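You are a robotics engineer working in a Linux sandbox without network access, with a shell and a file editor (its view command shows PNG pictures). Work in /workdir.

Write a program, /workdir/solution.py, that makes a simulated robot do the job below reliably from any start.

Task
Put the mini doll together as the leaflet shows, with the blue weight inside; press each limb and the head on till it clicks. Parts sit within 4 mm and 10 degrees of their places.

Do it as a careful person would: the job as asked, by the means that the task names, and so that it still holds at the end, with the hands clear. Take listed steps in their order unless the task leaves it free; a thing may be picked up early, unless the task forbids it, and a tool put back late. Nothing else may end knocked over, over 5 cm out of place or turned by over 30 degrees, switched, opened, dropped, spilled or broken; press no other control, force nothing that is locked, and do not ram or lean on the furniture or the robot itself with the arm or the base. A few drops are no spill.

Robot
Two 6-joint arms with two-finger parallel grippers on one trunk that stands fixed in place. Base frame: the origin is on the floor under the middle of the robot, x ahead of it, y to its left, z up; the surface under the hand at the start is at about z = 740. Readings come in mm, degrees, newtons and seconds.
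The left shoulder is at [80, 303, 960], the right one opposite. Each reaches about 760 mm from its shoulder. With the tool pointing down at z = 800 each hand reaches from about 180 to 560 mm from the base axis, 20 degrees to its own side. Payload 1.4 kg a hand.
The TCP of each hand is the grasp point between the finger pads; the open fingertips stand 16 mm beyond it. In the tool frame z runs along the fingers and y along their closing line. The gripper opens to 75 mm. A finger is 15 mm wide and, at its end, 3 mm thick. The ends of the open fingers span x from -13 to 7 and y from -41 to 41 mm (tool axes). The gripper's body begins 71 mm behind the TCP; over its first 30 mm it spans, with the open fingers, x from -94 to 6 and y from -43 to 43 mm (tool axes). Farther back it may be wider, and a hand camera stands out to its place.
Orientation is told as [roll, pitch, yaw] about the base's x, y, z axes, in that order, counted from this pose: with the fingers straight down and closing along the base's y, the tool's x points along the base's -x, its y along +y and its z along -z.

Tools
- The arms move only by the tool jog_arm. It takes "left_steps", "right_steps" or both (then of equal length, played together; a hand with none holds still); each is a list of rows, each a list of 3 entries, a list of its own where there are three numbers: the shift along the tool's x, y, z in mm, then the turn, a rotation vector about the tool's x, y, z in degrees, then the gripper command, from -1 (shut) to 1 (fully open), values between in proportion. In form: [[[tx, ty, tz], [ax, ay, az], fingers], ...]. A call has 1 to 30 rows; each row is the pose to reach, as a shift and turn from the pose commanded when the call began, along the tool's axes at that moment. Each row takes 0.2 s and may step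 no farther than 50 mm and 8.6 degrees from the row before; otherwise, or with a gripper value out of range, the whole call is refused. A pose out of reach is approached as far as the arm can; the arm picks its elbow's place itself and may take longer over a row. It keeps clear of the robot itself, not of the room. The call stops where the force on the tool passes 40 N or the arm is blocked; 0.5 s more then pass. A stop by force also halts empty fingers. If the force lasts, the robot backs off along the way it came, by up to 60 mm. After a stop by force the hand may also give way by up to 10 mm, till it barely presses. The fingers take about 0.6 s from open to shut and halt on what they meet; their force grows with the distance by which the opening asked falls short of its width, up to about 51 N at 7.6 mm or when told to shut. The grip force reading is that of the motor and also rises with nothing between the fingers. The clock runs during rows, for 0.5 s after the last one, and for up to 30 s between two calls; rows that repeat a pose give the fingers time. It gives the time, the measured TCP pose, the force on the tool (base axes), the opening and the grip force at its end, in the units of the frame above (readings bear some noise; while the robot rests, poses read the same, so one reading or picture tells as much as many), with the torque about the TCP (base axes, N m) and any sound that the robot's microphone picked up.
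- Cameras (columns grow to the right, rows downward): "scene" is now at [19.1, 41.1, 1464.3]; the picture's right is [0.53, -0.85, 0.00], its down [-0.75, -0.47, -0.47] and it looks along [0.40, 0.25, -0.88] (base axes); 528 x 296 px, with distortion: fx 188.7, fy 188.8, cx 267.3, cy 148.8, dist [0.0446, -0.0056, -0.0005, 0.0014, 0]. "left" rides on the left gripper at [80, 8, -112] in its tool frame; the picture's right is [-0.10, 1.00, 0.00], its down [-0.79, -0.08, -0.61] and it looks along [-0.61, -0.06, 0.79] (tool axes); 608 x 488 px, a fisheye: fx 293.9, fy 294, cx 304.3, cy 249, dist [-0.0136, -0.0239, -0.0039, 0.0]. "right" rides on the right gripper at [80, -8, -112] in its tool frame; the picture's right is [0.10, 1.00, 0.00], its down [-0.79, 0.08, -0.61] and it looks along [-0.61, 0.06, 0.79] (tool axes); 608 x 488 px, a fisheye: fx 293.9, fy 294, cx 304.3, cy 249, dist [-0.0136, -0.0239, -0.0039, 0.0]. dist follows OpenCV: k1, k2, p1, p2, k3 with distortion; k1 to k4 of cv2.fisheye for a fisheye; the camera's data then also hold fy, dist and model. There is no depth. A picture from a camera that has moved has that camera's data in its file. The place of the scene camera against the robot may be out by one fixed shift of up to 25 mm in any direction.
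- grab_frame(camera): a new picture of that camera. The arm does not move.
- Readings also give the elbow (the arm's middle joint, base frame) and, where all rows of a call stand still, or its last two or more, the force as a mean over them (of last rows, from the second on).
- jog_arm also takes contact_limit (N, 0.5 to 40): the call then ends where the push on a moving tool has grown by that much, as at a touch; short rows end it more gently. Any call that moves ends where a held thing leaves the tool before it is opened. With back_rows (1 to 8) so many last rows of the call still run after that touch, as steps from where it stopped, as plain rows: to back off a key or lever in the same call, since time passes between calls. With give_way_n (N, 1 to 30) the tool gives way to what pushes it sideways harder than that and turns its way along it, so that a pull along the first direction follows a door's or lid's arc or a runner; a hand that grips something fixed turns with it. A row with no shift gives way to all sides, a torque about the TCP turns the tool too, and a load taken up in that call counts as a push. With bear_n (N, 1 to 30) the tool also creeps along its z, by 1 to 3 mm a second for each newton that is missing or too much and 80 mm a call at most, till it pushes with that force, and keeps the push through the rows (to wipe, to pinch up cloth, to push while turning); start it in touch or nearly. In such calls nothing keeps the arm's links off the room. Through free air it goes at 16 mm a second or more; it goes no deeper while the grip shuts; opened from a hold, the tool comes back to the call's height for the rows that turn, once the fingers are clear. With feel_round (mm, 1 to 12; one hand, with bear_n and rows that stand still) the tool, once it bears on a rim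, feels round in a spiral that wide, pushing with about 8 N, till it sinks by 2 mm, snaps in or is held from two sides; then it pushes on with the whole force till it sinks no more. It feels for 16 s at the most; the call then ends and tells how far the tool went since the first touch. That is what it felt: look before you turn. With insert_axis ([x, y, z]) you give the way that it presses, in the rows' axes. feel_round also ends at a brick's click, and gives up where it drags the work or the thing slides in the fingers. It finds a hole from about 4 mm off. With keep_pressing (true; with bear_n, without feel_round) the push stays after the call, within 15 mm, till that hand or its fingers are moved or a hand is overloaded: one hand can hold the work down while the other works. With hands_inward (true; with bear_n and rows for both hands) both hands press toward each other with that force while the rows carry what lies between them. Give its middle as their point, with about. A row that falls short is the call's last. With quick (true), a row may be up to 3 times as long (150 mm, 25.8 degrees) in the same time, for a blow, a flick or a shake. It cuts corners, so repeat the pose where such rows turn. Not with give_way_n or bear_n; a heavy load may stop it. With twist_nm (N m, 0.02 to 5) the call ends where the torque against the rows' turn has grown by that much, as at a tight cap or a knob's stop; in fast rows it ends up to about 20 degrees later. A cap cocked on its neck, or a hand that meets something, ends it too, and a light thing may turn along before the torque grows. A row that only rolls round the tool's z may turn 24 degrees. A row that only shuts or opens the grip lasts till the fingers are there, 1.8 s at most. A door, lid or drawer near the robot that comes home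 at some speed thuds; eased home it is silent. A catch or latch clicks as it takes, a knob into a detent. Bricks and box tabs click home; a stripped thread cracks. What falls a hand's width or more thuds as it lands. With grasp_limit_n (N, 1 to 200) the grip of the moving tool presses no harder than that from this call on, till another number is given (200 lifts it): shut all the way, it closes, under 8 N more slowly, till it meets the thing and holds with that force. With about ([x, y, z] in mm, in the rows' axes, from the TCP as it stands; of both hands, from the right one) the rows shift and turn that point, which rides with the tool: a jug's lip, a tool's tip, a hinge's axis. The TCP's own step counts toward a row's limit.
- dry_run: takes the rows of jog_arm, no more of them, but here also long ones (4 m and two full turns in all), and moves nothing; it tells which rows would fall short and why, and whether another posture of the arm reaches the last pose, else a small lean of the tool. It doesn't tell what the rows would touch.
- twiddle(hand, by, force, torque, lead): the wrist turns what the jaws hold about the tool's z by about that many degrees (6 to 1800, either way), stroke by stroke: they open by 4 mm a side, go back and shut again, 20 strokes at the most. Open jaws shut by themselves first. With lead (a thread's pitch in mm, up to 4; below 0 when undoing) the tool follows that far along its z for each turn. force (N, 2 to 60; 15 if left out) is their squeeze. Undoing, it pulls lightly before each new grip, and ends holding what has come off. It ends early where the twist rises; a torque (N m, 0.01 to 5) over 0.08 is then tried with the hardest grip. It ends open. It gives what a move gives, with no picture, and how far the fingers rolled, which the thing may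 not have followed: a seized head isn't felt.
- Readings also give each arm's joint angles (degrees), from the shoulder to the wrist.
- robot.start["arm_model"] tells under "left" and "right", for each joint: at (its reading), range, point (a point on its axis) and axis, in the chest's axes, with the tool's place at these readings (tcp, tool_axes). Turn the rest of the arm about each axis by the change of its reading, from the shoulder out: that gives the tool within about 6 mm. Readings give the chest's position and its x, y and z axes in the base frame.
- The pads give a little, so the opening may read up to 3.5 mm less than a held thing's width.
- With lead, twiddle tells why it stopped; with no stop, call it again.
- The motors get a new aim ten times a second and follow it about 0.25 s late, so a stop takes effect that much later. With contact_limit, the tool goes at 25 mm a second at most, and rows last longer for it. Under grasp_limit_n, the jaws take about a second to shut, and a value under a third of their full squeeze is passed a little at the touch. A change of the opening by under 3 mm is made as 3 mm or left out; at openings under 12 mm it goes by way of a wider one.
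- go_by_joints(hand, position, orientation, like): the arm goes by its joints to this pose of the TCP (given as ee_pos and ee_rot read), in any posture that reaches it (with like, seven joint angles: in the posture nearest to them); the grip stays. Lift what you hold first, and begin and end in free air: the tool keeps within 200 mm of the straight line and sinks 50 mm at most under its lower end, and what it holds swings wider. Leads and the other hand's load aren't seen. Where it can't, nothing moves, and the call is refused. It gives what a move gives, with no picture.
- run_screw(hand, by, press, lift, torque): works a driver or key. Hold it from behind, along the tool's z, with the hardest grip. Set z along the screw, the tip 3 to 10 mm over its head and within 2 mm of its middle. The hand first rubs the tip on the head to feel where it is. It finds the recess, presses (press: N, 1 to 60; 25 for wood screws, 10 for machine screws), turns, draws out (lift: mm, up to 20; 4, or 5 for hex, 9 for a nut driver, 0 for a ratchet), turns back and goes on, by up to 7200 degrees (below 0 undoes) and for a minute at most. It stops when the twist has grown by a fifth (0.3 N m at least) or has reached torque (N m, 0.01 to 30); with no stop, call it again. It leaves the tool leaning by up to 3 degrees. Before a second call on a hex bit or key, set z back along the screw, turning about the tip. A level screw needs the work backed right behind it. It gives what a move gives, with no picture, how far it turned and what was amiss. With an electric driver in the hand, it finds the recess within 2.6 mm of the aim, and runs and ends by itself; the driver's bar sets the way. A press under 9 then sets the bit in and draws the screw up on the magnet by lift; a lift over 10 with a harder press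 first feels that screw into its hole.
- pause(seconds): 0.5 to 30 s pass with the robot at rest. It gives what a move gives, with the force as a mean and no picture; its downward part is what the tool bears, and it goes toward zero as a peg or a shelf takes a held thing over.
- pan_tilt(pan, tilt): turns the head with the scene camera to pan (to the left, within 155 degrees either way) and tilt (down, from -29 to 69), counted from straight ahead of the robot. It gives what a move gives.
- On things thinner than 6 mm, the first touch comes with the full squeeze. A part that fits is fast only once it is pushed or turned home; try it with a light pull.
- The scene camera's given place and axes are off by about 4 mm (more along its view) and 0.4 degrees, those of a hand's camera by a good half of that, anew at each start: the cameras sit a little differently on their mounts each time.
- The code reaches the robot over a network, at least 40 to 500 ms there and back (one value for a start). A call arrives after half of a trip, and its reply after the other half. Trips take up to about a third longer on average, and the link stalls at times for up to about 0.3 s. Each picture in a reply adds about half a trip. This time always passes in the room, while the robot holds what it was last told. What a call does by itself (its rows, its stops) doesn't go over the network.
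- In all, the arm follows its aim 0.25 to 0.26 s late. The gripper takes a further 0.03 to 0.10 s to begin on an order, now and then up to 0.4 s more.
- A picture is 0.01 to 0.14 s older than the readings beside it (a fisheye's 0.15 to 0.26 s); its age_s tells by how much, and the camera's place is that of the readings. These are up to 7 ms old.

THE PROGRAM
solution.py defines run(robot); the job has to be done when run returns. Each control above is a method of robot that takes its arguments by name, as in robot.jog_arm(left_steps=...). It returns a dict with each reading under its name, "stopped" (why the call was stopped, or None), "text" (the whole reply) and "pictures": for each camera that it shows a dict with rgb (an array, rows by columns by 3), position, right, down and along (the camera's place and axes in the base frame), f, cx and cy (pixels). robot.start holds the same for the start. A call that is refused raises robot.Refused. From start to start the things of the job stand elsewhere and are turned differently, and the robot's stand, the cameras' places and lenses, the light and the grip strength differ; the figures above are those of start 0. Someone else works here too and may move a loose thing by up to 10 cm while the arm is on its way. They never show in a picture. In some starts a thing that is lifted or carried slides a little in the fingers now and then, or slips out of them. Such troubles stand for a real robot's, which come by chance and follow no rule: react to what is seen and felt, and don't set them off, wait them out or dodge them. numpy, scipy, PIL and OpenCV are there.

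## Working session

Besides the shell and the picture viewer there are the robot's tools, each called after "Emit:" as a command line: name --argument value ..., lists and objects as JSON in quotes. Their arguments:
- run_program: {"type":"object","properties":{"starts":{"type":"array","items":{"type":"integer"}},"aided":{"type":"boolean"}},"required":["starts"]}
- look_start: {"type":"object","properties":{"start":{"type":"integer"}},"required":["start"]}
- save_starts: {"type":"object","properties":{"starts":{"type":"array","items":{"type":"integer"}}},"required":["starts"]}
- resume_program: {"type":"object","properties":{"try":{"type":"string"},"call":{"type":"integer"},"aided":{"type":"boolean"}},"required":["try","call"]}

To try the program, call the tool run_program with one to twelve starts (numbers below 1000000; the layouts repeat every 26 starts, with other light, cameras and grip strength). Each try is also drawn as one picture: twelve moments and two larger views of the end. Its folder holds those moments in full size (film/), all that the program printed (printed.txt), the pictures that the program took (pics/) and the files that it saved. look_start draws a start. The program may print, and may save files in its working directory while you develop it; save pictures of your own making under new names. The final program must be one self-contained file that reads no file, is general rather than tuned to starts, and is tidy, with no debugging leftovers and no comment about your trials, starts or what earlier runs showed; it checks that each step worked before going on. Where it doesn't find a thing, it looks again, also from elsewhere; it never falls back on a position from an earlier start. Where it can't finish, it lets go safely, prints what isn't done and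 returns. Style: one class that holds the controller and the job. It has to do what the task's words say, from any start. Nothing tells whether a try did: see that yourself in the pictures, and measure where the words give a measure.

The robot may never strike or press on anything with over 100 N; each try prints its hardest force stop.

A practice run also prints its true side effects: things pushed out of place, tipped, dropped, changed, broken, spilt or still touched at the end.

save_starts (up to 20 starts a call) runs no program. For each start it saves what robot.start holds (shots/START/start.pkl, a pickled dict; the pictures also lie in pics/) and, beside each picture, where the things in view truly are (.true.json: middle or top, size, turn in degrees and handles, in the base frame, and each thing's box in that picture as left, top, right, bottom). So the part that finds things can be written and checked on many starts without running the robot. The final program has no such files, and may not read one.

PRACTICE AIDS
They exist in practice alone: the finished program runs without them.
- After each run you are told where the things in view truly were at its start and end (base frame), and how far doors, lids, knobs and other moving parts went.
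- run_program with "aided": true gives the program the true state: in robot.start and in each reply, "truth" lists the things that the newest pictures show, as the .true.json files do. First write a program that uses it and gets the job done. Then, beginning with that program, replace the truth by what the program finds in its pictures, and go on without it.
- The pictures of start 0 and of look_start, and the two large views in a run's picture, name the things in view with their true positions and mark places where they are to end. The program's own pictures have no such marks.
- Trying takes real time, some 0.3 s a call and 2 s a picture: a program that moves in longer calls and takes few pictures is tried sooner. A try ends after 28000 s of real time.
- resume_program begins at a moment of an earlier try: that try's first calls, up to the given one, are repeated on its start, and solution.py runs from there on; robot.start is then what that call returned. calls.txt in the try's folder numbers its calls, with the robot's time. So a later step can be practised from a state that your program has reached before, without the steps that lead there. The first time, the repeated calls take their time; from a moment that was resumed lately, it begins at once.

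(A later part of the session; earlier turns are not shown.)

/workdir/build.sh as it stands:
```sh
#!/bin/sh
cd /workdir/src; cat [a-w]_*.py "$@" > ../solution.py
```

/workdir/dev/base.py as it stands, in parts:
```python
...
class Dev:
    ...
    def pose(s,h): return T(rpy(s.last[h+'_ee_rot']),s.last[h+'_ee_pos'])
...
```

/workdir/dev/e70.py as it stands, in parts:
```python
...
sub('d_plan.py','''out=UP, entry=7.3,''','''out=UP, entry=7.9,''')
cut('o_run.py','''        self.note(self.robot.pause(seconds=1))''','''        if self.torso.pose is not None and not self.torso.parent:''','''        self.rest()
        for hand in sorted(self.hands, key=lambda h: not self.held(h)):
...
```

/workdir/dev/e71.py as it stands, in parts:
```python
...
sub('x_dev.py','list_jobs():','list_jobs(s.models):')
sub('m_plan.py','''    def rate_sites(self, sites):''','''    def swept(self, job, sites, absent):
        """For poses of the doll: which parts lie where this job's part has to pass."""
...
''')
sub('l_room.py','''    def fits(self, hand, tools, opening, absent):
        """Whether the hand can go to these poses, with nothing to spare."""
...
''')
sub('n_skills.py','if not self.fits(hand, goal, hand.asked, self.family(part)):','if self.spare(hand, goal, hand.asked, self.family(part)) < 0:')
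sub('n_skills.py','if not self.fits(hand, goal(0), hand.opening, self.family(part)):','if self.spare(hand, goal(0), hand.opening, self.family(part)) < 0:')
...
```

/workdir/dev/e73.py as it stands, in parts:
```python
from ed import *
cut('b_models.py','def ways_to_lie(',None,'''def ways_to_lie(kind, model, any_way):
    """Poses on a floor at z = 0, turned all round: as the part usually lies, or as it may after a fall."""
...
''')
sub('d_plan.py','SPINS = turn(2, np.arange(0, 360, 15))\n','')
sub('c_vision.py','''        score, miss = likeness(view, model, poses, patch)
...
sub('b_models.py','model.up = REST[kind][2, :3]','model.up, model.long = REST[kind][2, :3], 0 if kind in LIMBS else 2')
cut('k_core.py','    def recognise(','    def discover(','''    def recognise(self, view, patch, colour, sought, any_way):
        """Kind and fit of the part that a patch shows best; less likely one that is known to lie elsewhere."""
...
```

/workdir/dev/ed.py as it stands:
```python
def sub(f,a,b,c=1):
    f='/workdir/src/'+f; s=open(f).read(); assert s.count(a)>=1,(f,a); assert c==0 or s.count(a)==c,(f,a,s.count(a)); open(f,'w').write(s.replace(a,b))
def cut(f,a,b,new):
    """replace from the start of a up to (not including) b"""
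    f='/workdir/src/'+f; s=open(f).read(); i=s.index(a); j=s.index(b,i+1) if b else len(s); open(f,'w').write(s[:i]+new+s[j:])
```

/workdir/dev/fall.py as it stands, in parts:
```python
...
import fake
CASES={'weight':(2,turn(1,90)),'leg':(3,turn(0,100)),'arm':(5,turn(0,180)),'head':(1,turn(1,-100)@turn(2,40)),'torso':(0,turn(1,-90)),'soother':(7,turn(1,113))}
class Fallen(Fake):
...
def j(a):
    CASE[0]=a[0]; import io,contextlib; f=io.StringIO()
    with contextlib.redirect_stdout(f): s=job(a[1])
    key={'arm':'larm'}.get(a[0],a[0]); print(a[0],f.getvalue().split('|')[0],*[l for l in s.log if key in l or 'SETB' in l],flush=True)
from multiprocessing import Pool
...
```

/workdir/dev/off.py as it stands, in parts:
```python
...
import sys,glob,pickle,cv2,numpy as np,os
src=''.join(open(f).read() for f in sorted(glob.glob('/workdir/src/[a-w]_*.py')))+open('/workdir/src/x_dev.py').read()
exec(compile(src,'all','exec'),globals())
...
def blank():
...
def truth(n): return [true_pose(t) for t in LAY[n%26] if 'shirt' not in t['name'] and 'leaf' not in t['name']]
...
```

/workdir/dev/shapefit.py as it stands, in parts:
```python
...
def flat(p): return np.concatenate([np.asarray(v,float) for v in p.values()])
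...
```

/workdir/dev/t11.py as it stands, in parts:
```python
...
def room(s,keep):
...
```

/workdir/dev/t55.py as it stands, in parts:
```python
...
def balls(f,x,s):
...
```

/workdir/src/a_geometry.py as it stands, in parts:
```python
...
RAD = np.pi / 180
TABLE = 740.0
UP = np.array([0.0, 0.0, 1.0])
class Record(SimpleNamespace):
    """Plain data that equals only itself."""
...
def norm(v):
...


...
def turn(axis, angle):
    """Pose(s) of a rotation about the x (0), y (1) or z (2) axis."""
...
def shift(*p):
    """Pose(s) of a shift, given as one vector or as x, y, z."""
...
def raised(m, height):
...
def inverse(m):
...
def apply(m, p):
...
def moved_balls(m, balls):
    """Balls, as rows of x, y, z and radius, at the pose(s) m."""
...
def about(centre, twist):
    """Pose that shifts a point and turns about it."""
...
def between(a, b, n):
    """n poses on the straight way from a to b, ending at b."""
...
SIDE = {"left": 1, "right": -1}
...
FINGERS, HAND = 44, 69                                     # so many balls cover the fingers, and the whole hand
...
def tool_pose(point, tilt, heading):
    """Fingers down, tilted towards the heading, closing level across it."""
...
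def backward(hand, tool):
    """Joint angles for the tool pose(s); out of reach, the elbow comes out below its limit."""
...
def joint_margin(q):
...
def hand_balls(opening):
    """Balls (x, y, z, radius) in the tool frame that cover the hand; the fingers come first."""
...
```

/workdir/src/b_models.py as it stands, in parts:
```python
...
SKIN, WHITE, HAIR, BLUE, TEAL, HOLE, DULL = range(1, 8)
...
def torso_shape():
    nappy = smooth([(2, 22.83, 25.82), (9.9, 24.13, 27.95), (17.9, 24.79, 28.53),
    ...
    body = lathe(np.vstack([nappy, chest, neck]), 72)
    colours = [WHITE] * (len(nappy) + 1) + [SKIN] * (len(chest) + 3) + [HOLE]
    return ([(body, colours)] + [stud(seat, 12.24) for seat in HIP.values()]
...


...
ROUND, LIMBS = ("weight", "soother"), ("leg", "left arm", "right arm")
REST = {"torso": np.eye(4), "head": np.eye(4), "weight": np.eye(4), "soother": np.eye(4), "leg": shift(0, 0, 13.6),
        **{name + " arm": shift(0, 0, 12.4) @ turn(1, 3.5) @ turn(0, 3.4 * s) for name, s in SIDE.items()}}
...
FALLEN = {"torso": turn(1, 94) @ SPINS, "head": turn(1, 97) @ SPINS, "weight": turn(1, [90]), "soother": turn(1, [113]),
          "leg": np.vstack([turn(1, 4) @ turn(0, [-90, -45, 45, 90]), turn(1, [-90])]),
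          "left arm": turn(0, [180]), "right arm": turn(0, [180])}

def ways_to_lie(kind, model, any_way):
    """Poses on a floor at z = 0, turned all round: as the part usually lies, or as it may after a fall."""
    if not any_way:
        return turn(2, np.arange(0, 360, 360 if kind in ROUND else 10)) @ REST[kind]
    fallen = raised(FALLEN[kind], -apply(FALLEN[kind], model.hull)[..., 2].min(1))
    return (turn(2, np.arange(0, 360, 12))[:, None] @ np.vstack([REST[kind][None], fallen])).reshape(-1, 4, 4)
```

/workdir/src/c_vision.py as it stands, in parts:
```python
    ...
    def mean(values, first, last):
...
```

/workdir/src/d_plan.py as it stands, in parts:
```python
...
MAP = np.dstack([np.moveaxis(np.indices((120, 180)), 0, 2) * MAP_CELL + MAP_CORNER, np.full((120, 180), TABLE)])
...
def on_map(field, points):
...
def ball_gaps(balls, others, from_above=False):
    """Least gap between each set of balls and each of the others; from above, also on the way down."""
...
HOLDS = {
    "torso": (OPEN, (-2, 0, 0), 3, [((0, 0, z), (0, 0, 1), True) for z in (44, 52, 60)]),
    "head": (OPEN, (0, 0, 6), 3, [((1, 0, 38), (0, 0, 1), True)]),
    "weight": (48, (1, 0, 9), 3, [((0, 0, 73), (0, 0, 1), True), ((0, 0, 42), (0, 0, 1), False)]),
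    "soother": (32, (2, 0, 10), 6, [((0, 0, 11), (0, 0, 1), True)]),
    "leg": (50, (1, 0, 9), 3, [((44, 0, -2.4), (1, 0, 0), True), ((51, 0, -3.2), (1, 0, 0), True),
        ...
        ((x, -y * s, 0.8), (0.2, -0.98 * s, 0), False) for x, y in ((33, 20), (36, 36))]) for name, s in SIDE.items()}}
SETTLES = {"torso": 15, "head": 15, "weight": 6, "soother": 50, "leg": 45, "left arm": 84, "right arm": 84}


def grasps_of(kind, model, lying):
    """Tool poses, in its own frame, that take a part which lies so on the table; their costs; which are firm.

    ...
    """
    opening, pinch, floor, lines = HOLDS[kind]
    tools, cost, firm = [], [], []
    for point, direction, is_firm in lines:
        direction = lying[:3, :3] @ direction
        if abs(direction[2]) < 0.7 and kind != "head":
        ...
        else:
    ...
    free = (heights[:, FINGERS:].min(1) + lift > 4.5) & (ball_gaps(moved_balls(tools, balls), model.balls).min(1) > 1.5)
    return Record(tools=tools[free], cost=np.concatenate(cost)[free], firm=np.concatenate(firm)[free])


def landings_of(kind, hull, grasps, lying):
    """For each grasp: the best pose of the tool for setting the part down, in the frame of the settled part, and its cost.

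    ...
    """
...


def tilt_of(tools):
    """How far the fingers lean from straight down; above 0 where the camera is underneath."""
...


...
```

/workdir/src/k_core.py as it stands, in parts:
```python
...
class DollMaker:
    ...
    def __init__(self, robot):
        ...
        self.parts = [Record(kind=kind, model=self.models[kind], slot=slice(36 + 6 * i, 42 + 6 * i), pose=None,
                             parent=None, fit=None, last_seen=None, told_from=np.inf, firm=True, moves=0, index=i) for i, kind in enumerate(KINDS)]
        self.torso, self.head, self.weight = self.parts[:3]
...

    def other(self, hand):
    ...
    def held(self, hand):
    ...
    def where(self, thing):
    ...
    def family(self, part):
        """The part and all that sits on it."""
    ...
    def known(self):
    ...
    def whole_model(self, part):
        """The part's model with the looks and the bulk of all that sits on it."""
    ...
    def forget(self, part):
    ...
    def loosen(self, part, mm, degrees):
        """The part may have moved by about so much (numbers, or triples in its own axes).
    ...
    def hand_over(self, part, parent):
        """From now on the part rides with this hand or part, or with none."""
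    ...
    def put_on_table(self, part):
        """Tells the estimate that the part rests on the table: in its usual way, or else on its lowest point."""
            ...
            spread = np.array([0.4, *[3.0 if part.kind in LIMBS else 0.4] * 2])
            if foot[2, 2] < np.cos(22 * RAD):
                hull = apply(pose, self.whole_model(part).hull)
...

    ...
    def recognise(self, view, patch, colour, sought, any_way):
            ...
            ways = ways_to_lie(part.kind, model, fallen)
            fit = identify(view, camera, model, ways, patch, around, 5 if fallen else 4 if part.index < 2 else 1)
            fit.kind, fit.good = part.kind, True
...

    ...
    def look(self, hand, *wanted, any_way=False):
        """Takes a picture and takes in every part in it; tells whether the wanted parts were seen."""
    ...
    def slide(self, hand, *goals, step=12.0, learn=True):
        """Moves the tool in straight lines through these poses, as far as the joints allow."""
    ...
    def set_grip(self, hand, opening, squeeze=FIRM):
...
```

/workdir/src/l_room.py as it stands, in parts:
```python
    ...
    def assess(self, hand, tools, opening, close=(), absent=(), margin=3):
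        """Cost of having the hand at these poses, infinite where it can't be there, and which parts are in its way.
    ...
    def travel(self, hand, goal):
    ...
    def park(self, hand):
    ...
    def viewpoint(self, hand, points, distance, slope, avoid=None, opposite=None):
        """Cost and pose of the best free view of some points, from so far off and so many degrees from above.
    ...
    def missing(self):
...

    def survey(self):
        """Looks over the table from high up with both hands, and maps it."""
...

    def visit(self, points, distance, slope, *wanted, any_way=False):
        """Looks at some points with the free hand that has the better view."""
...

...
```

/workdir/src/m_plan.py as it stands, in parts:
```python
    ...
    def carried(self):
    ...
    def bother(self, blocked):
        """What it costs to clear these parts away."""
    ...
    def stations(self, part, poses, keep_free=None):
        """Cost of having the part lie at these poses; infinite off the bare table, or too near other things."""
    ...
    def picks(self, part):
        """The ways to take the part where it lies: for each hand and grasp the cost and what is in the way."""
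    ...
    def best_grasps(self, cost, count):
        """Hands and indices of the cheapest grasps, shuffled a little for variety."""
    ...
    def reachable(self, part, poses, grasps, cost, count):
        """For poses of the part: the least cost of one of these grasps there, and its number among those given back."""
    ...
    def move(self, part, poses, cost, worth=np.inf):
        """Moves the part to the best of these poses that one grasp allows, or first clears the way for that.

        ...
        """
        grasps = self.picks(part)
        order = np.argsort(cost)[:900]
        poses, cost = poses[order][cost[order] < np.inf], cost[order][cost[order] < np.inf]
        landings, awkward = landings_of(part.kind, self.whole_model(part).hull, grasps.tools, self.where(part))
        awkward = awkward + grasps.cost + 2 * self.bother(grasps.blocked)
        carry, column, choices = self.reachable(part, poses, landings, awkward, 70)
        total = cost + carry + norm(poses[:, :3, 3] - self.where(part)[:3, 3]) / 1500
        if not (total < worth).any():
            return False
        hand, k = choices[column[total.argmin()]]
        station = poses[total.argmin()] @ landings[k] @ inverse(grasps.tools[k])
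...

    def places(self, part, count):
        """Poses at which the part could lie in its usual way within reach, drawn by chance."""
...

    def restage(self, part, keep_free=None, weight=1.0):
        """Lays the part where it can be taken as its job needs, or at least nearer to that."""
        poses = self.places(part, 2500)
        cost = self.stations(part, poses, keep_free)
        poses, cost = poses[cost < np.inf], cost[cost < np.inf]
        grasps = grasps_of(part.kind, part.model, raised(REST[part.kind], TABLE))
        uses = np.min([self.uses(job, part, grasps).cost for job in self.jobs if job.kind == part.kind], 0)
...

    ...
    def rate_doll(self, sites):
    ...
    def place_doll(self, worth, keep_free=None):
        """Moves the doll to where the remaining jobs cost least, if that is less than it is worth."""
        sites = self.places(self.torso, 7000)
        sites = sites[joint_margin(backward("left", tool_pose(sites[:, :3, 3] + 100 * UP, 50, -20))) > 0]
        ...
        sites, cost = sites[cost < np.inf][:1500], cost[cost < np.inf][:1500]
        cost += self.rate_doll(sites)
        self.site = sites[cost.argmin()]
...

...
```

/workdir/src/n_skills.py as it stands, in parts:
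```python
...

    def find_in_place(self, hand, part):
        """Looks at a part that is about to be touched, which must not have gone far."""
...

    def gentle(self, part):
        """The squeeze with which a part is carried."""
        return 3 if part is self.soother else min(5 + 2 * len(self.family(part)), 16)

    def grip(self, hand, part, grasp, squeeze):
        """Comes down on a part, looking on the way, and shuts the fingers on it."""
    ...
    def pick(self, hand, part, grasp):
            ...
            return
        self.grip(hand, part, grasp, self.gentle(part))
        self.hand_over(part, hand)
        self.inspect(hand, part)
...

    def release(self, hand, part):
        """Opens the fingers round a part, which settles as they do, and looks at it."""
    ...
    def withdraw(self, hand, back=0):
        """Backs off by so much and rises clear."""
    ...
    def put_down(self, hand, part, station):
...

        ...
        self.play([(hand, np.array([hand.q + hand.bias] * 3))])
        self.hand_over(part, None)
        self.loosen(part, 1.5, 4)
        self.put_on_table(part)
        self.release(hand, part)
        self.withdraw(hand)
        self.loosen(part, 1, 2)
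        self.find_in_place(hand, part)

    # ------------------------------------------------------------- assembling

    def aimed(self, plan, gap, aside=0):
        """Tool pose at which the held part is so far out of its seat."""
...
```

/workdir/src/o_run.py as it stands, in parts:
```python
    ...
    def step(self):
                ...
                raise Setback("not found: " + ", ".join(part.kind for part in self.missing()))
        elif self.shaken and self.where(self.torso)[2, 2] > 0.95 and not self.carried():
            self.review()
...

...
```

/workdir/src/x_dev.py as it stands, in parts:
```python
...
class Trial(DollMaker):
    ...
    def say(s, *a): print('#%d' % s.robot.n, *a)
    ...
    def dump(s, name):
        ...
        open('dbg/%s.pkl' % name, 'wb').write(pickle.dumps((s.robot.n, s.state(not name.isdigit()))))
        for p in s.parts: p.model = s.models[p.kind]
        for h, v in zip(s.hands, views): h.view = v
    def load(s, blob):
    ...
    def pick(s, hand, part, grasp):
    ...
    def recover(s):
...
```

View /workdir/tmp/a.png

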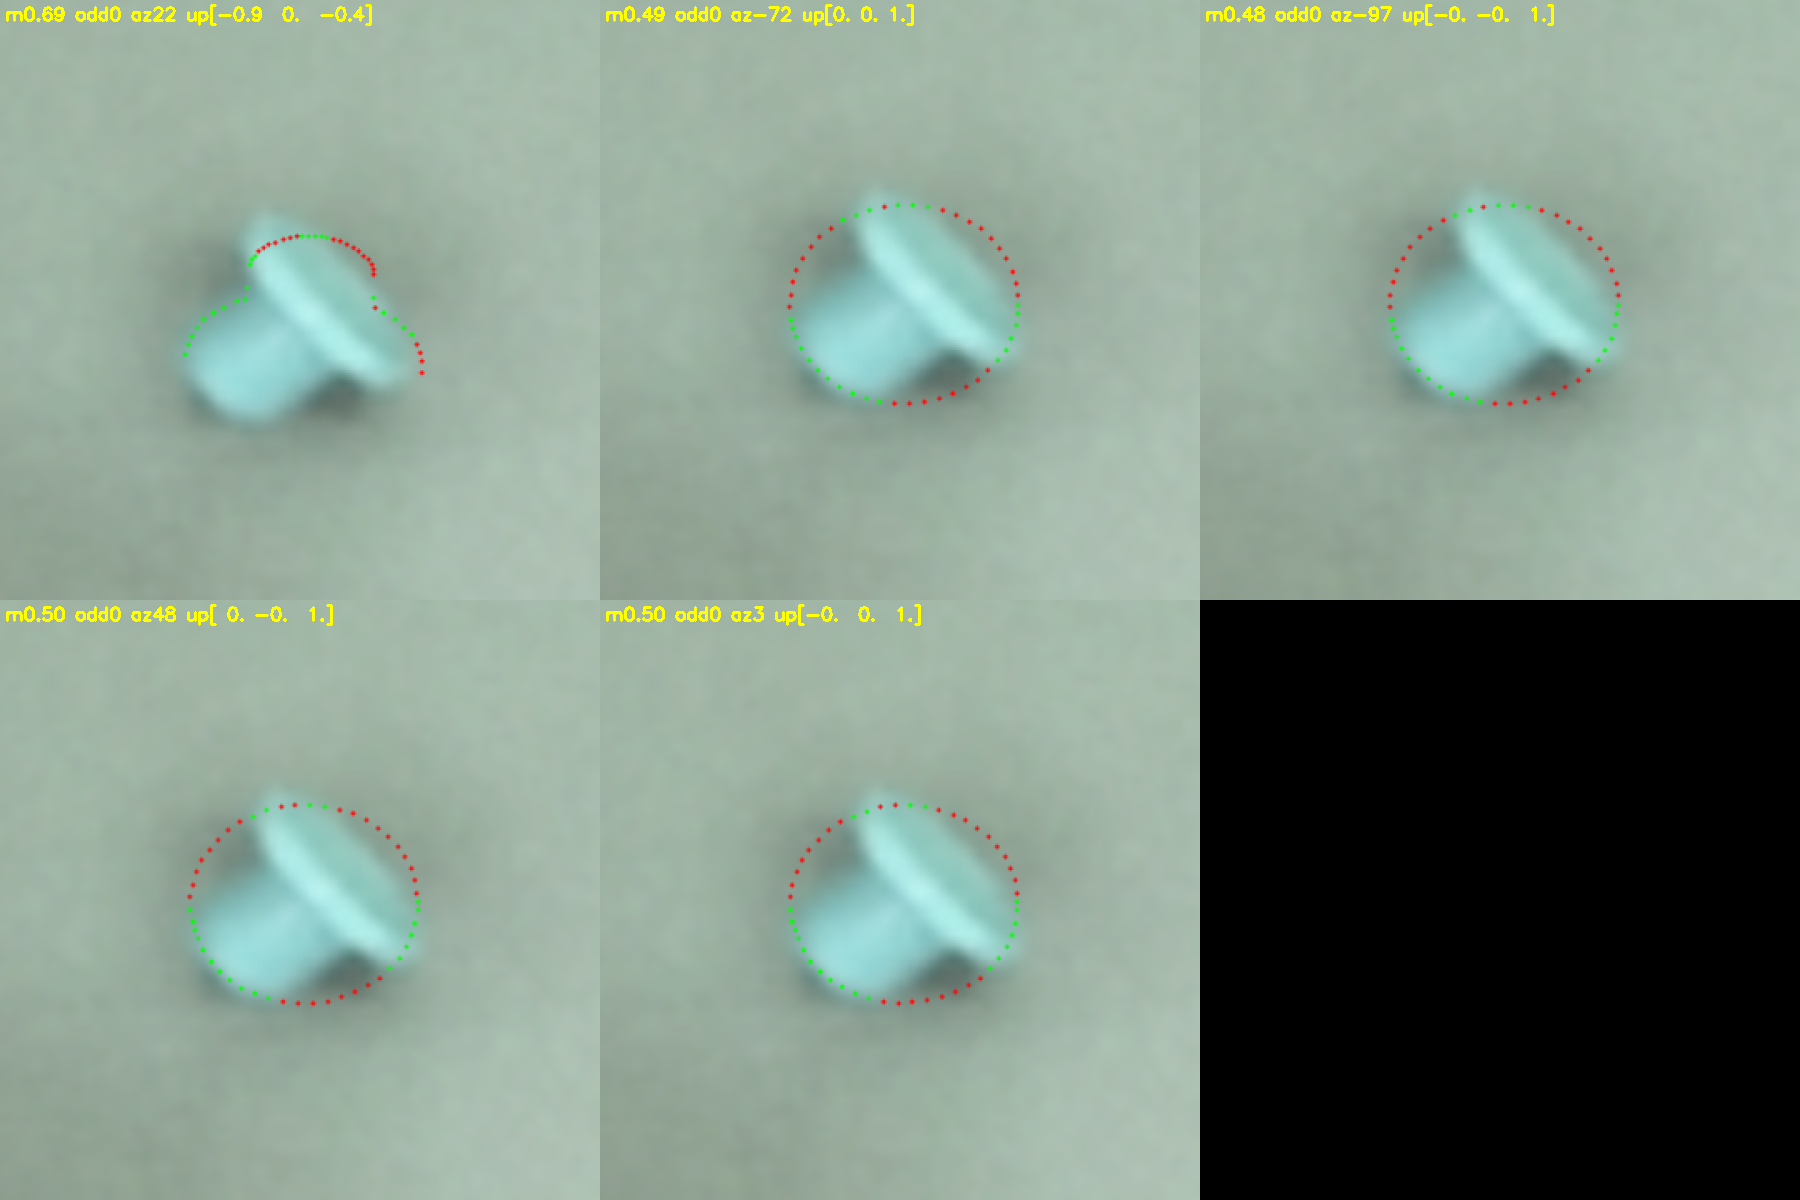

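```bash
cd /workdir/dev; cat > e74.py <<'EOF'
from ed import *
cut('b_models.py','def ways_to_lie(',None,'''def ways_to_lie(kind, model, any_way):
    """Poses on a floor at z = 0, turned all round: as the part usually lies, and as it may after a fall."""
    usual = turn(2, np.arange(0, 360, 360 if kind in ROUND else 10)) @ REST[kind]
    fallen = raised(FALLEN[kind], -apply(FALLEN[kind], model.hull)[..., 2].min(1))
    fallen = (turn(2, np.arange(0, 360, 12))[:, None] @ fallen).reshape(-1, 4, 4)
    return np.vstack([usual, fallen]) if any_way else usual


def lies_as_usual(kind, pose):
    return pose[2, :3] @ REST[kind][2, :3] > np.cos(22 * RAD)
''')
sub('b_models.py','colours = [WHITE] * (len(nappy) + 1) + ','colours = [SKIN] + [WHITE] * len(nappy) + ')
sub('k_core.py','5 if fallen else 4','7 if fallen else 4')
sub('k_core.py','if foot[2, 2] < np.cos(22 * RAD):','if not lies_as_usual(part.kind, pose):')
cut('l_room.py','    def visit(',None,'''    def visit(self, points, distance, slope, *wanted, any_way=False, opposite=None):
        """Looks at some points with the free hand that has the better view; gives the picture, if there is one."""
        views = [self.viewpoint(hand, points, distance, slope, opposite=opposite) + (hand,)
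                 for hand in self.hands if not self.held(hand)]
        _, tool, hand = min(views, key=lambda view: view[0] + 0.3 * view[2].parked)
        if tool is None:
            return None
        self.park(self.other(hand))
        self.travel(hand, tool)
        self.look(hand, *wanted, any_way=any_way)
        return hand.view

    def overlook(self, spot, distance, slope, any_way, opposite=None):
        """Takes in a spot of the table with its surroundings; gives the places of things that were not recognised."""
        around = spot + distance * 0.22 * np.array([(0, 0, 0), (1, 0, 0), (0, 1, 0), (-1, 0, 0), (0, -1, 0)])
        view = self.visit(around, distance, slope, any_way=any_way, opposite=opposite)
        return [stray for stray in (view.strays if view else []) if on_map(self.room.flat * 1.0, stray[None]) > 0.5]

    def confirm(self, part):
        """Looks closely, from two sides, at how a part lies that had been lost."""
        sight = self.random.normal(size=3)
        for slope in (20, 40):
            if part.pose is not None:
                middle = apply(self.where(part), self.whole_model(part).hull.mean(0))
                self.overlook(middle, 130 + 1.5 * part.model.radius, slope, True, sight)
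                sight = np.cross(sight, UP)
        if part.pose is not None:
            part.last_seen = None

    def search(self, *wanted):
        """Looks down on one spot of the table after another, and closely at what it can't tell, till these parts are found."""
        spots = MAP[4::16, 4::16][self.room.flat[4::16, 4::16]]
        spots = spots[np.minimum(*(norm(spots[:, :2] - (60, y)) for y in (300, -300))) < 760]
        hints = [np.r_[apply(part.last_seen, part.model.middle)[:2], TABLE] for part in wanted
                 if part.last_seen is not None]
        centre = np.mean(hints or [self.where(p)[:3, 3] for p in self.known()] or [(450, 0, TABLE)], 0)
        views = [(spot, 290, 15, False) for spot in hints + sorted(spots, key=lambda s: norm(s - centre))[:18]]
        examined = []
        while views and any(part.pose is None for part in wanted):
            for stray in self.overlook(*views.pop(0), self.random.normal(size=3)):
                if len(examined) < 6 and all(norm(stray - spot) > 50 for spot in examined):
                    examined.append(stray)
                    views[:0] = [(stray, 200, slope, True) for slope in (10, 30, 20)]
        return all(part.pose is not None for part in wanted)
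''')
sub('o_run.py','''        elif self.shaken and''','''        elif self.unsure():
            self.confirm(self.unsure()[0])
        elif self.shaken and''')
sub('l_room.py','''    def survey(self):''','''    def unsure(self):
        return [part for part in self.parts if part.parent is None and part.last_seen is not None]

    def survey(self):''')
sub('n_skills.py','''        self.hand_over(part, None)
        self.loosen(part, 1.5, 4)
        self.put_on_table(part)
        self.release(hand, part)
        self.withdraw(hand)
        self.loosen(part, 1, 2)
        self.find_in_place(hand, part)
''','''        self.hand_over(part, None)
        self.loosen(part, 1.5, 4)
        self.put_on_table(part)
        self.release(hand, part)
        self.withdraw(hand)
        if lies_as_usual(part.kind, station) and not part.awry:
            self.loosen(part, 1, 2)
            self.find_in_place(hand, part)
        elif part.pose is not None:
            self.forget(part)
''')
sub('n_skills.py','''        self.grip(hand, part, grasp, self.gentle(part))
''','''        part.awry = not lies_as_usual(part.kind, self.where(part))
        self.grip(hand, part, grasp, self.gentle(part))
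''')
sub('n_skills.py','''        return 3 if part is self.soother else min(5 + 2 * len(self.family(part)), 16)
''','''        return 3 if part is self.soother else min(5 + 2 * len(self.family(part)), 16) * (1 + part.awry)
''')
sub('n_skills.py','"""The squeeze with which a part is carried."""','"""The squeeze with which a part is carried; it is harder for one that has to be set right."""')
sub('k_core.py','firm=True, moves=0, index=i) for','firm=True, awry=False,\n                             moves=0, index=i) for')
sub('x_dev.py',"        for p in s.parts: p.model = s.models[p.kind]\n    def snapshot","        for p in s.parts: p.model = s.models[p.kind]; p.__dict__.setdefault('awry', False)\n    def snapshot")
# grasps
sub('d_plan.py','''    opening, pinch, floor, lines = HOLDS[kind]
''','''    opening, pinch, floor, lines = HOLDS[kind]
    if kind in ROUND and not lies_as_usual(kind, lying):
        floor, lines = 2, [((0, 0, 41 if kind == "weight" else 13.5), (0, 0, 1), kind == "soother")]
''')
sub('d_plan.py','''    return Record(tools=tools[free], ''','''    if kind == "torso":
        free &= ball_gaps(moved_balls(tools, hand_balls(52)), model.balls[-4:]).min(1) > 0
    return Record(tools=tools[free], ''')
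sub('d_plan.py','"leg": 45,','"leg": 18,')
sub('d_plan.py','"soother": 50,','"soother": 45,')
EOF
python3 e74.py; sed -i "s/'leg':(3,turn(0,100))/'leg':(3,turn(0,90)),'leg45':(3,turn(0,45))/; s/turn(1,-100)@turn(2,40)/turn(1,97)@turn(2,60)/; s/'torso':(0,turn(1,-90))/'torso':(0,turn(1,-94))/; s/key={'arm':'larm'}/key={'arm':'larm','leg45':'leg'}/" fall.py
python3 - <<'EOF'
s=open('/workdir/dev/fall.py').read()
s=s.replace("    def find_in_place(","    def forget(s,part): pass\n    def find_in_place(")
open('/workdir/dev/fall.py','w').write(s)
EOF
cat > /tmp/t.py <<'EOF'
import sys; sys.path.insert(0,'/workdir/dev')
from off import *
s=blank()
for k,m in s.models.items():
    W=np.vstack([REST[k][None],raised(FALLEN[k], -apply(FALLEN[k], m.hull)[..., 2].min(1))])
    print(k,[ '%d/%d'%(len(g.cost),g.firm.sum()) for g in (grasps_of(k,m,raised(w,TABLE)) for w in W)])
EOF
export OMP_NUM_THREADS=1 OPENBLAS_NUM_THREADS=1; python3 /tmp/t.py;  timeout 500 python3 fall.py leg,leg45,arm,weight,soother 0 1 2 3 4 2>&1 | cut -c1-420
```

```text
torso ['414/276', '92/40', '84/26', '94/28', '132/31', '210/61', '282/67', '267/58', '264/61', '273/74', '115/28', '42/9', '33/9', '47/33', '33/9', '42/9', '115/28', '273/74', '264/61', '267/58', '282/67', '210/61', '132/31', '94/28', '84/26']
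leg ['394/48', '337/47', '366/48', '366/48', '337/47', '602/186']
head ['528/360', '238/166', '221/152', '203/136', '180/125', '148/100', '141/95', '135/89', '133/85', '139/93', '165/114', '199/139', '227/154', '236/164', '227/154', '199/139', '165/114', '139/93', '133/85', '135/89', '141/95', '148/100', '180/125', '203/136', '221/152']
weight ['1152/408', '102/0']
soother ['408/288', '90/24']
left arm ['291/38', '286/35']
right arm ['291/38', '286/35']
leg  0  34s moves 5 left 0  R:leg(48)*47 L:leg(32)>397,366,103(tip90) L:leg(24)>368,312,153(tip89) L:leg(-32)>401,319,140(tip5) L:leg(48)*48
leg  1  49s moves 10 left 0  R:leg(44)*43 R:leg(32)>381,7,104(tip90) L:leg(24)>379,4,100(tip90) L:leg(24)>367,8,79(tip90) L:leg(24)>357,20,66(tip90) R:leg(40)>428,-24,153(tip15) L:leg(48)*48
leg  3  40s moves 6 left 0  L:leg(16)>275,136,-69(tip89) L:leg(24)>310,-151,-89 R:leg(48)*48 R:leg(32)>339,-93,-42(tip89) R:leg(52)>342,-97,135 L:leg(44)*43
leg  4  25s moves 4 left 0  R:leg(48)*47 L:leg(-24)>384,337,66(tip90) L:leg(-24)>424,333,133(tip13) L:leg(44)*43
leg  2  93s moves 22 left 5  R:leg(48)*47 L:leg(16)>495,224,98(tip90) L:leg(32)>433,284,80(tip90) L:leg(24)>432,283,79(tip90) L:leg(24)>474,272,86(tip90) L:leg(24)>426,286,93(tip90) L:leg(24)>438,292,69(tip90) L:leg(24)>431,276,97(tip90) L:leg(24)>427,285,55(tip90) L:leg(24)>424,283,75(tip90) L:leg(24)>445,277,84(tip90) L:leg(24)>472,283,17(tip90)
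leg45  0  29s moves 4 left 0  R:leg(48)*47 L:leg(32)>349,365,87(tip88) L:leg(-32)>384,346,132(tip4) L:leg(48)*48
leg45  1  29s moves 5 left 0  R:leg(48)*48 R:leg(32)>458,-56,100(tip88) R:leg(-24)>446,-73,136(tip17) L:leg(48)*47
leg45  2  36s moves 7 left 0  R:leg(48)*47 L:leg(24)>554,220,89(tip44) L:leg(40)>470,273,-119(tip91) L:leg(-24)>494,269,168(tip15) L:leg(48)*48
leg45  3  37s moves 5 left 0  L:leg(-24)>333,181,36(tip88) L:leg(24)>330,-80,-81 R:leg(48)*48 R:leg(52)>347,-121,121 L:leg(48)*47
leg45  4  26s moves 4 left 0  R:leg(48)*47 L:leg(-24)>418,374,64(tip88) L:leg(32)>424,381,-119(tip12) L:leg(44)*43
arm  0  20s moves 3 left 3  L:larm(48)>297,-5,-53 SETBACK no room to set the left arm down
arm  1  26s moves 4 left 0  R:larm(44)>519,3,-165(tip83) R:larm(48)*44
arm  2  19s moves 4 left 0  R:larm(48)>444,-318,95(tip80) R:larm(48)*44
arm  4  16s moves 2 left 0  L:larm(48)>442,0,-64(tip80) R:larm(48)*46(tip2)*44
arm  3  34s moves 6 left 0  R:larm(48)>307,-128,141(tip80) R:larm(24)>328,-112,-78 R:larm(48)*44
weight  0  23s moves 3 left 0  L:weight(40)>331,105,56 R:weight(16)*15
weight  1  28s moves 5 left 0  R:weight(40)>428,31,111 L:weight(16)*16
weight  2  33s moves 7 left 0  L:weight(40)>423,246,163(tip90) L:weight(-32)>422,244,22 L:weight(16)*16
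weight  3  33s moves 5 left 0  L:weight(-32)>284,58,-117 L:weight(16)*16
weight  4  31s moves 5 left 0  L:weight(-32)>380,115,72(tip89) R:weight(40)>386,29,-39 R:weight(16)*14
soother  0  21s moves 3 left 0  R:soother(48)>331,157,133(tip28) L:soother(-24)*65
soother  2  25s moves 6 left 0  L:soother(32)>400,198,168(tip113) L:soother(32)>418,226,-142(tip112) L:soother(-24)>450,227,22(tip36) L:soother(-24)*66
soother  1  42s moves 10 left 0  L:soother(40)>505,-35,174(tip112) R:soother(24)>506,-45,-77(tip112) R:soother(24)>514,-74,-143(tip112) R:soother(24)>513,-60,141(tip112) R:soother(24)>504,-39,-152(tip112) R:soother(24)>470,-32,-178(tip112) R:soother(24)>451,-35,-54(tip112) L:soother(40)*17
soother  4  22s moves 4 left 0  R:soother(44)>537,65,-164(tip113) L:soother(24)>472,-2,70(tip113) R:soother(48)*25
soother  3  34s moves 5 left 0  R:soother(-32)>297,-306,-67(tip29) R:soother(-24)*65
```

```bash
cd /workdir/dev; cat > e75.py <<'EOF'
from ed import *
cut('d_plan.py','def landings_of(','def tilt_of(','''def landings_of(kind, hull, grasps, rest):
    """For each grasp: the best tool pose for laying the part in this way, in the part's frame, and its cost.

    Where the hand can't hold it so, the part is tipped and settles by itself; from a cost of HAPHAZARD on it may not.
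    """
    balls = hand_balls(HOLDS[kind][0])
    ways = np.concatenate([np.broadcast_to(rest, (1,) + grasps.shape),
                           tool_pose((0, 0, 0), np.arange(-56, 73, 4), 0)[:, None] @ inverse(grasps)])
    turned = ways @ inverse(rest)
    yaw = np.arctan2(turned[..., 1, 0] - turned[..., 0, 1], turned[..., 0, 0] + turned[..., 1, 1]) / RAD
    ways = turn(2, -yaw) @ ways
    ways[..., :2, 3] = (apply(rest, hull.mean(0)) - ways[..., :3, :3] @ hull.mean(0))[..., :2]
    ways[..., 2, 3] = -(ways[..., 2, :3] @ hull[::3].T).min(-1)
    ways[0] = rest
    tipped = np.arccos(np.clip(turned[..., 2, 2], -1, 1)) / RAD
    settles = SETTLES[kind] if lies_as_usual(kind, rest) else 5
    cost = np.where(tipped < settles, 0.3 * (tipped > 0.1) + tipped / 25, HAPHAZARD + tipped / 90)
    tools = ways @ grasps
    heights = tools[..., 2, :3] @ balls[:, :3].T + tools[..., 2, 3:] - balls[:, 3]
    cost[(heights[..., :FINGERS].min(-1) < 1) | (heights[..., FINGERS:].min(-1) < 4)] = np.inf
    cost[(tools[..., 2, 2] > -0.25) | (tilt_of(tools) < -57)] = np.inf
    cost += 2 * np.clip(np.abs(tools[..., 2, 1]) - 0.2, 0, 1) + np.clip(-36 - tilt_of(tools), 0, 20) / 20
    return inverse(rest) @ tools[cost.argmin(0), np.arange(len(grasps))], cost.min(0)


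''')
sub('d_plan.py','''"left arm": 84, "right arm": 84}
''','''"left arm": 84, "right arm": 84}
HAPHAZARD = 7
''')
sub('b_models.py','''def lies_as_usual(''','''def way_of(model, pose):
    """How a part lies on the table, as a pose over the origin of a floor at z = 0."""
    return shift(*-apply(pose, model.middle)[:2], -TABLE) @ pose


def lies_as_usual(''')
sub('m_plan.py','''        grasps = self.picks(part)
        order = np.argsort(cost)[:900]
        poses, cost = poses[order][cost[order] < np.inf], cost[order][cost[order] < np.inf]
        landings, awkward = landings_of(part.kind, self.whole_model(part).hull, grasps.tools, self.where(part))
''','''        grasps, order = self.picks(part), np.argsort(cost)[:min(900, (cost < np.inf).sum())]
        if not len(order):
            return False
        poses, cost, rest = poses[order], cost[order], way_of(part.model, poses[order[0]])
        landings, awkward = landings_of(part.kind, self.whole_model(part).hull, grasps.tools, rest)
        if not part.parent:
            awkward[awkward >= HAPHAZARD] = np.inf
''')
sub('m_plan.py','''        if not (total < worth).any():
            return False
''','''        if not (total < worth).any():
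            return worth == np.inf and not part.parent and self.move_by_stage(part, rest)
''')
cut('m_plan.py','    def places(','    def restage(','''    def move_by_stage(self, part, rest):
        """Moves a fallen part to where it can be taken so as to lay it in this way.

        No grasp rolls a leg over, so it is stood on its socket in between.
        """
        lying = way_of(part.model, self.where(part))
        if lying[2, :3] @ rest[2, :3] > 0.95:
            return False
        if part.kind == "leg" and max(lying[2, 0], rest[2, 0]) < 0.7:
            lying = turn(1, -90)
        grasps = grasps_of(part.kind, part.model, raised(lying, TABLE))
        awkward = landings_of(part.kind, self.whole_model(part).hull, grasps.tools, rest)[1]
        awkward = np.where(awkward < HAPHAZARD, awkward + grasps.cost, np.inf)
        poses, cost = self.places(part, lying, 2500)
        later = self.reachable(part, poses, grasps.tools, np.array([awkward] * 2), 24)[0]
        return self.move(part, poses, cost + np.minimum(later, 6 + norm(poses[:, :2, 3] - (420, 0)) / 200))

    def places(self, part, way, count, keep_free=None):
        """Poses within reach, drawn by chance, at which the part could lie in this way; and their costs."""
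        cells = MAP[(self.room.edge > 30) & (MAP[..., 0] < 680) & (np.abs(MAP[..., 1]) < 480)]
        cells = cells[self.random.integers(len(cells), size=count)] + self.random.uniform(-5, 5, (count, 3)) * (1, 1, 0)
        if part is self.torso and lies_as_usual(part.kind, way):
            for name, side in SIDE.items():
                cells = cells[joint_margin(backward(name, tool_pose(cells + 100 * UP, 50, -20 * side))) > 0]
        poses = shift(cells) @ turn(2, self.random.uniform(0, 360, len(cells))) @ way
        cost = self.stations(part, poses, keep_free)
        return poses[cost < np.inf], cost[cost < np.inf]

''')
sub('m_plan.py','''        poses = self.places(part, 2500)
        cost = self.stations(part, poses, keep_free)
        poses, cost = poses[cost < np.inf], cost[cost < np.inf]
''','''        poses, cost = self.places(part, REST[part.kind], 2500, keep_free)
''')
cut('m_plan.py','        sites = self.places(self.torso, 7000)','        cost += self.rate_doll(sites)','''        sites, cost = (x[:1500] for x in self.places(self.torso, REST["torso"], 7000, keep_free))
''')
EOF
python3 e75.py; export OMP_NUM_THREADS=1 OPENBLAS_NUM_THREADS=1; timeout 570 python3 fall.py leg,leg45,arm,soother,head 0 1 2 3 4 2>&1 | cut -c1-420
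```

```text
leg  0  28s moves 4 left 0  R:leg(48)*48 L:leg(48)>398,308,-43(tip89) L:leg(56)>418,319,129 L:leg(48)*48
leg  1  29s moves 5 left 0  R:leg(48)*48 R:leg(48)>357,21,14(tip90) R:leg(56)>394,-16,137 L:leg(48)*47
leg  3  34s moves 5 left 0  L:leg(-24)>322,180,156(tip89) L:leg(24)>327,-129,-96 R:leg(48)*47 R:leg(56)>299,-67,112 L:leg(48)*48
leg  2  37s moves 8 left 0  L:leg(48)*48 L:leg(24)>504,226,85(tip89) L:leg(-24)>496,220,4(tip89) L:leg(56)>458,218,-137 R:leg(48)*48
leg  4  23s moves 4 left 0  R:leg(48)*47 L:leg(-24)>385,269,82(tip89) L:leg(56)>423,326,117 L:leg(44)*44
leg45  0  28s moves 4 left 0  R:leg(48)*48 L:leg(48)>426,288,-110(tip90) L:leg(56)>411,307,111 L:leg(48)*48
leg45  1  27s moves 5 left 0  R:leg(48)*47 R:leg(48)>386,14,-56(tip89) R:leg(56)>396,-31,129 L:leg(48)*47
leg45  2  39s moves 8 left 0  L:leg(48)*48 L:leg(16)>510,300,-104(tip45) L:leg(-24)>501,294,-1(tip89) L:leg(56)>456,296,-121 R:leg(48)*48
leg45  3  38s moves 5 left 0  L:leg(-24)>335,146,76 L:leg(16) CLOSE2[l 0/32 room2 leg49 arms350]>262,-173,35 R:leg(56)>522,-229,-99 R:leg(48)*47 L:leg(48)*47
leg45  4  30s moves 5 left 0  R:leg(48)*47 L:leg(-24)>388,230,108(tip89) R:leg(56)>430,11,145 L:leg(48)*47
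arm  0  19s moves 3 left 0  L:larm(48)>283,-59,-29(tip83) R:larm(48)*44
arm  1  25s moves 4 left 0  R:larm(44)>531,-15,-171(tip83) R:larm(48)*44
arm  2  22s moves 5 left 0  R:larm(48)>422,-338,91(tip80) R:larm(48)*44
arm  4  15s moves 2 left 0  L:larm(48)>461,36,-63(tip80) R:larm(48)*46(tip2)*44
arm  3  30s moves 5 left 0  R:larm(48)>385,-189,118(tip80) R:larm(48)*44
soother  0  19s moves 3 left 0  R:soother(48)>320,124,133(tip32) L:soother(-24)*65
soother  1  23s moves 4 left 0  L:soother(40)>422,-21,117(tip112) R:soother(48)*24
soother  2  21s moves 6 left 0  L:soother(32)>400,102,67(tip113) R:soother(48)>419,-29,-42(tip28) R:soother(-24)*65
soother  4  18s moves 3 left 0  R:soother(44)>496,33,-106(tip113) L:soother(48)*25
soother  3  34s moves 5 left 0  R:soother(-32)>297,-323,55(tip29) R:soother(-24)*65
head  0  19s moves 3 left 0  L:head(56)>358,86,114 R:head(16)*16
head  1  28s moves 6 left 0  R:head(48)>643,-81,-41(tip97) R:head(52)>466,-70,156 L:head(24)*25
head  2  22s moves 6 left 0  R:head(24)>470,-195,10(tip96) R:head(52)>426,-45,163 L:head(16)*15
head  4  18s moves 4 left 0  L:head(52)>498,79,111 L:head(16)*15
head  3  31s moves 5 left 0  R:head(-24)>345,-125,152(tip13) L:head(16)*15
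```

```bash
cd /workdir; cat > src/x_e.py <<'EOF'


class E(Trial):
    def tell(s, part):
        key = part.kind.split()[-1]
        s.say('TRUTH', [{k: v for k, v in t.items() if k in ('centre', 'tilt', 'yaw')} for t in s.robot.truth if t['name'].endswith(key)])
    def confirm(s, part):
        super().confirm(part); s.tell(part)
        if part.pose is not None: s.say('LIES', part.kind, 'up', s.where(part)[2, :3], 'middle', apply(s.where(part), part.model.middle))
    def upset(s, part):
        if part.kind != 'leg':
            way = FALLEN[part.kind][s.random.integers(len(FALLEN[part.kind])) if part.kind == 'head' else 12 if part.kind == 'torso' else 0]
            way = raised(way, -apply(way, part.model.hull)[:, 2].min())
        g = s.picks(part)
        cost = g.cost + 5 * s.bother(g.blocked)
        if part.kind == 'leg':
            turns = [about(part.model.middle, np.r_[0, 0, 0, a, 0, 0]) for a in (-40, 40)]
        else:
            a = {'weight': 30, 'soother': 80, 'head': 50, 'torso': 45}.get(part.kind, 100)
            turns = None
        best = None
        for hand, k in s.best_grasps(cost, 200):
            tool = s.where(part) @ g.tools[k]
            for T in ([s.where(part) @ t for t in turns] if turns else [tool @ turn(1, b) @ inverse(g.tools[k]) for b in (a, -a)]):
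                T = shift(apply(s.where(part), part.model.middle) - apply(T, part.model.middle)) @ T
                b = moved_balls(T @ g.tools[k], hand_balls(HOLDS[part.kind][0]))
                low = min(apply(T, part.model.hull)[:, 2].min(), (b[:, 2] - b[:, 3]).min() - 3)
                T = raised(T, TABLE + 3 - low)
                c, bl = s.assess(hand, (T @ g.tools[k])[None], HOLDS[part.kind][0], absent=[part])
                if c[0] < np.inf and not bl.any() and apply(T, part.model.hull)[:, 2].min() < TABLE + 22: best = hand, k, T; break
            if best: break
        if not best: return s.say('CANT UPSET', part.kind)
        hand, k, T = best
        s.pick(hand, part, g.tools[k])
        s.travel(hand, raised(T @ inverse(part.pose), 30)); s.slide(hand, T @ inverse(part.pose), step=5)
        s.set_grip(hand, HOLDS[part.kind][0]); s.forget(part); s.say('DROPPED', part.kind); s.withdraw(hand)
        s.search(part); s.confirm(part)


def run(robot):
    s = E(robot)
    s.survey()
    if s.missing(): s.search(*s.missing())
    x = [t for t in robot.start['truth']]
    n = min(range(4), key=lambda i: norm(s.where(s.torso)[:2, 3] - SPOTS[i]))
    for k in [(3, 2, 7), (5, 1, 4), (0, 7, 6), (4, 1, 2)][n]:
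        try: s.upset(s.parts[k])
        except Setback as e: s.say('Setback', e); s.recover()
    s.run()
EOF
cd dev; python3 - <<'EOF'
from off import *
S=[[P[:2,3].tolist() for k,P in truth(n) if k=='torso'][0] for n in (7,8,9,10)]; print(S)
open('/workdir/src/x_e.py','a').write('SPOTS=%r\n'%S)
EOF
cd ..; ./build.sh x_dev.py x_e.py
```

```text
[[534.0, 263.0], [381.0, 165.0], [519.0, -178.0], [464.0, 153.0]]
```

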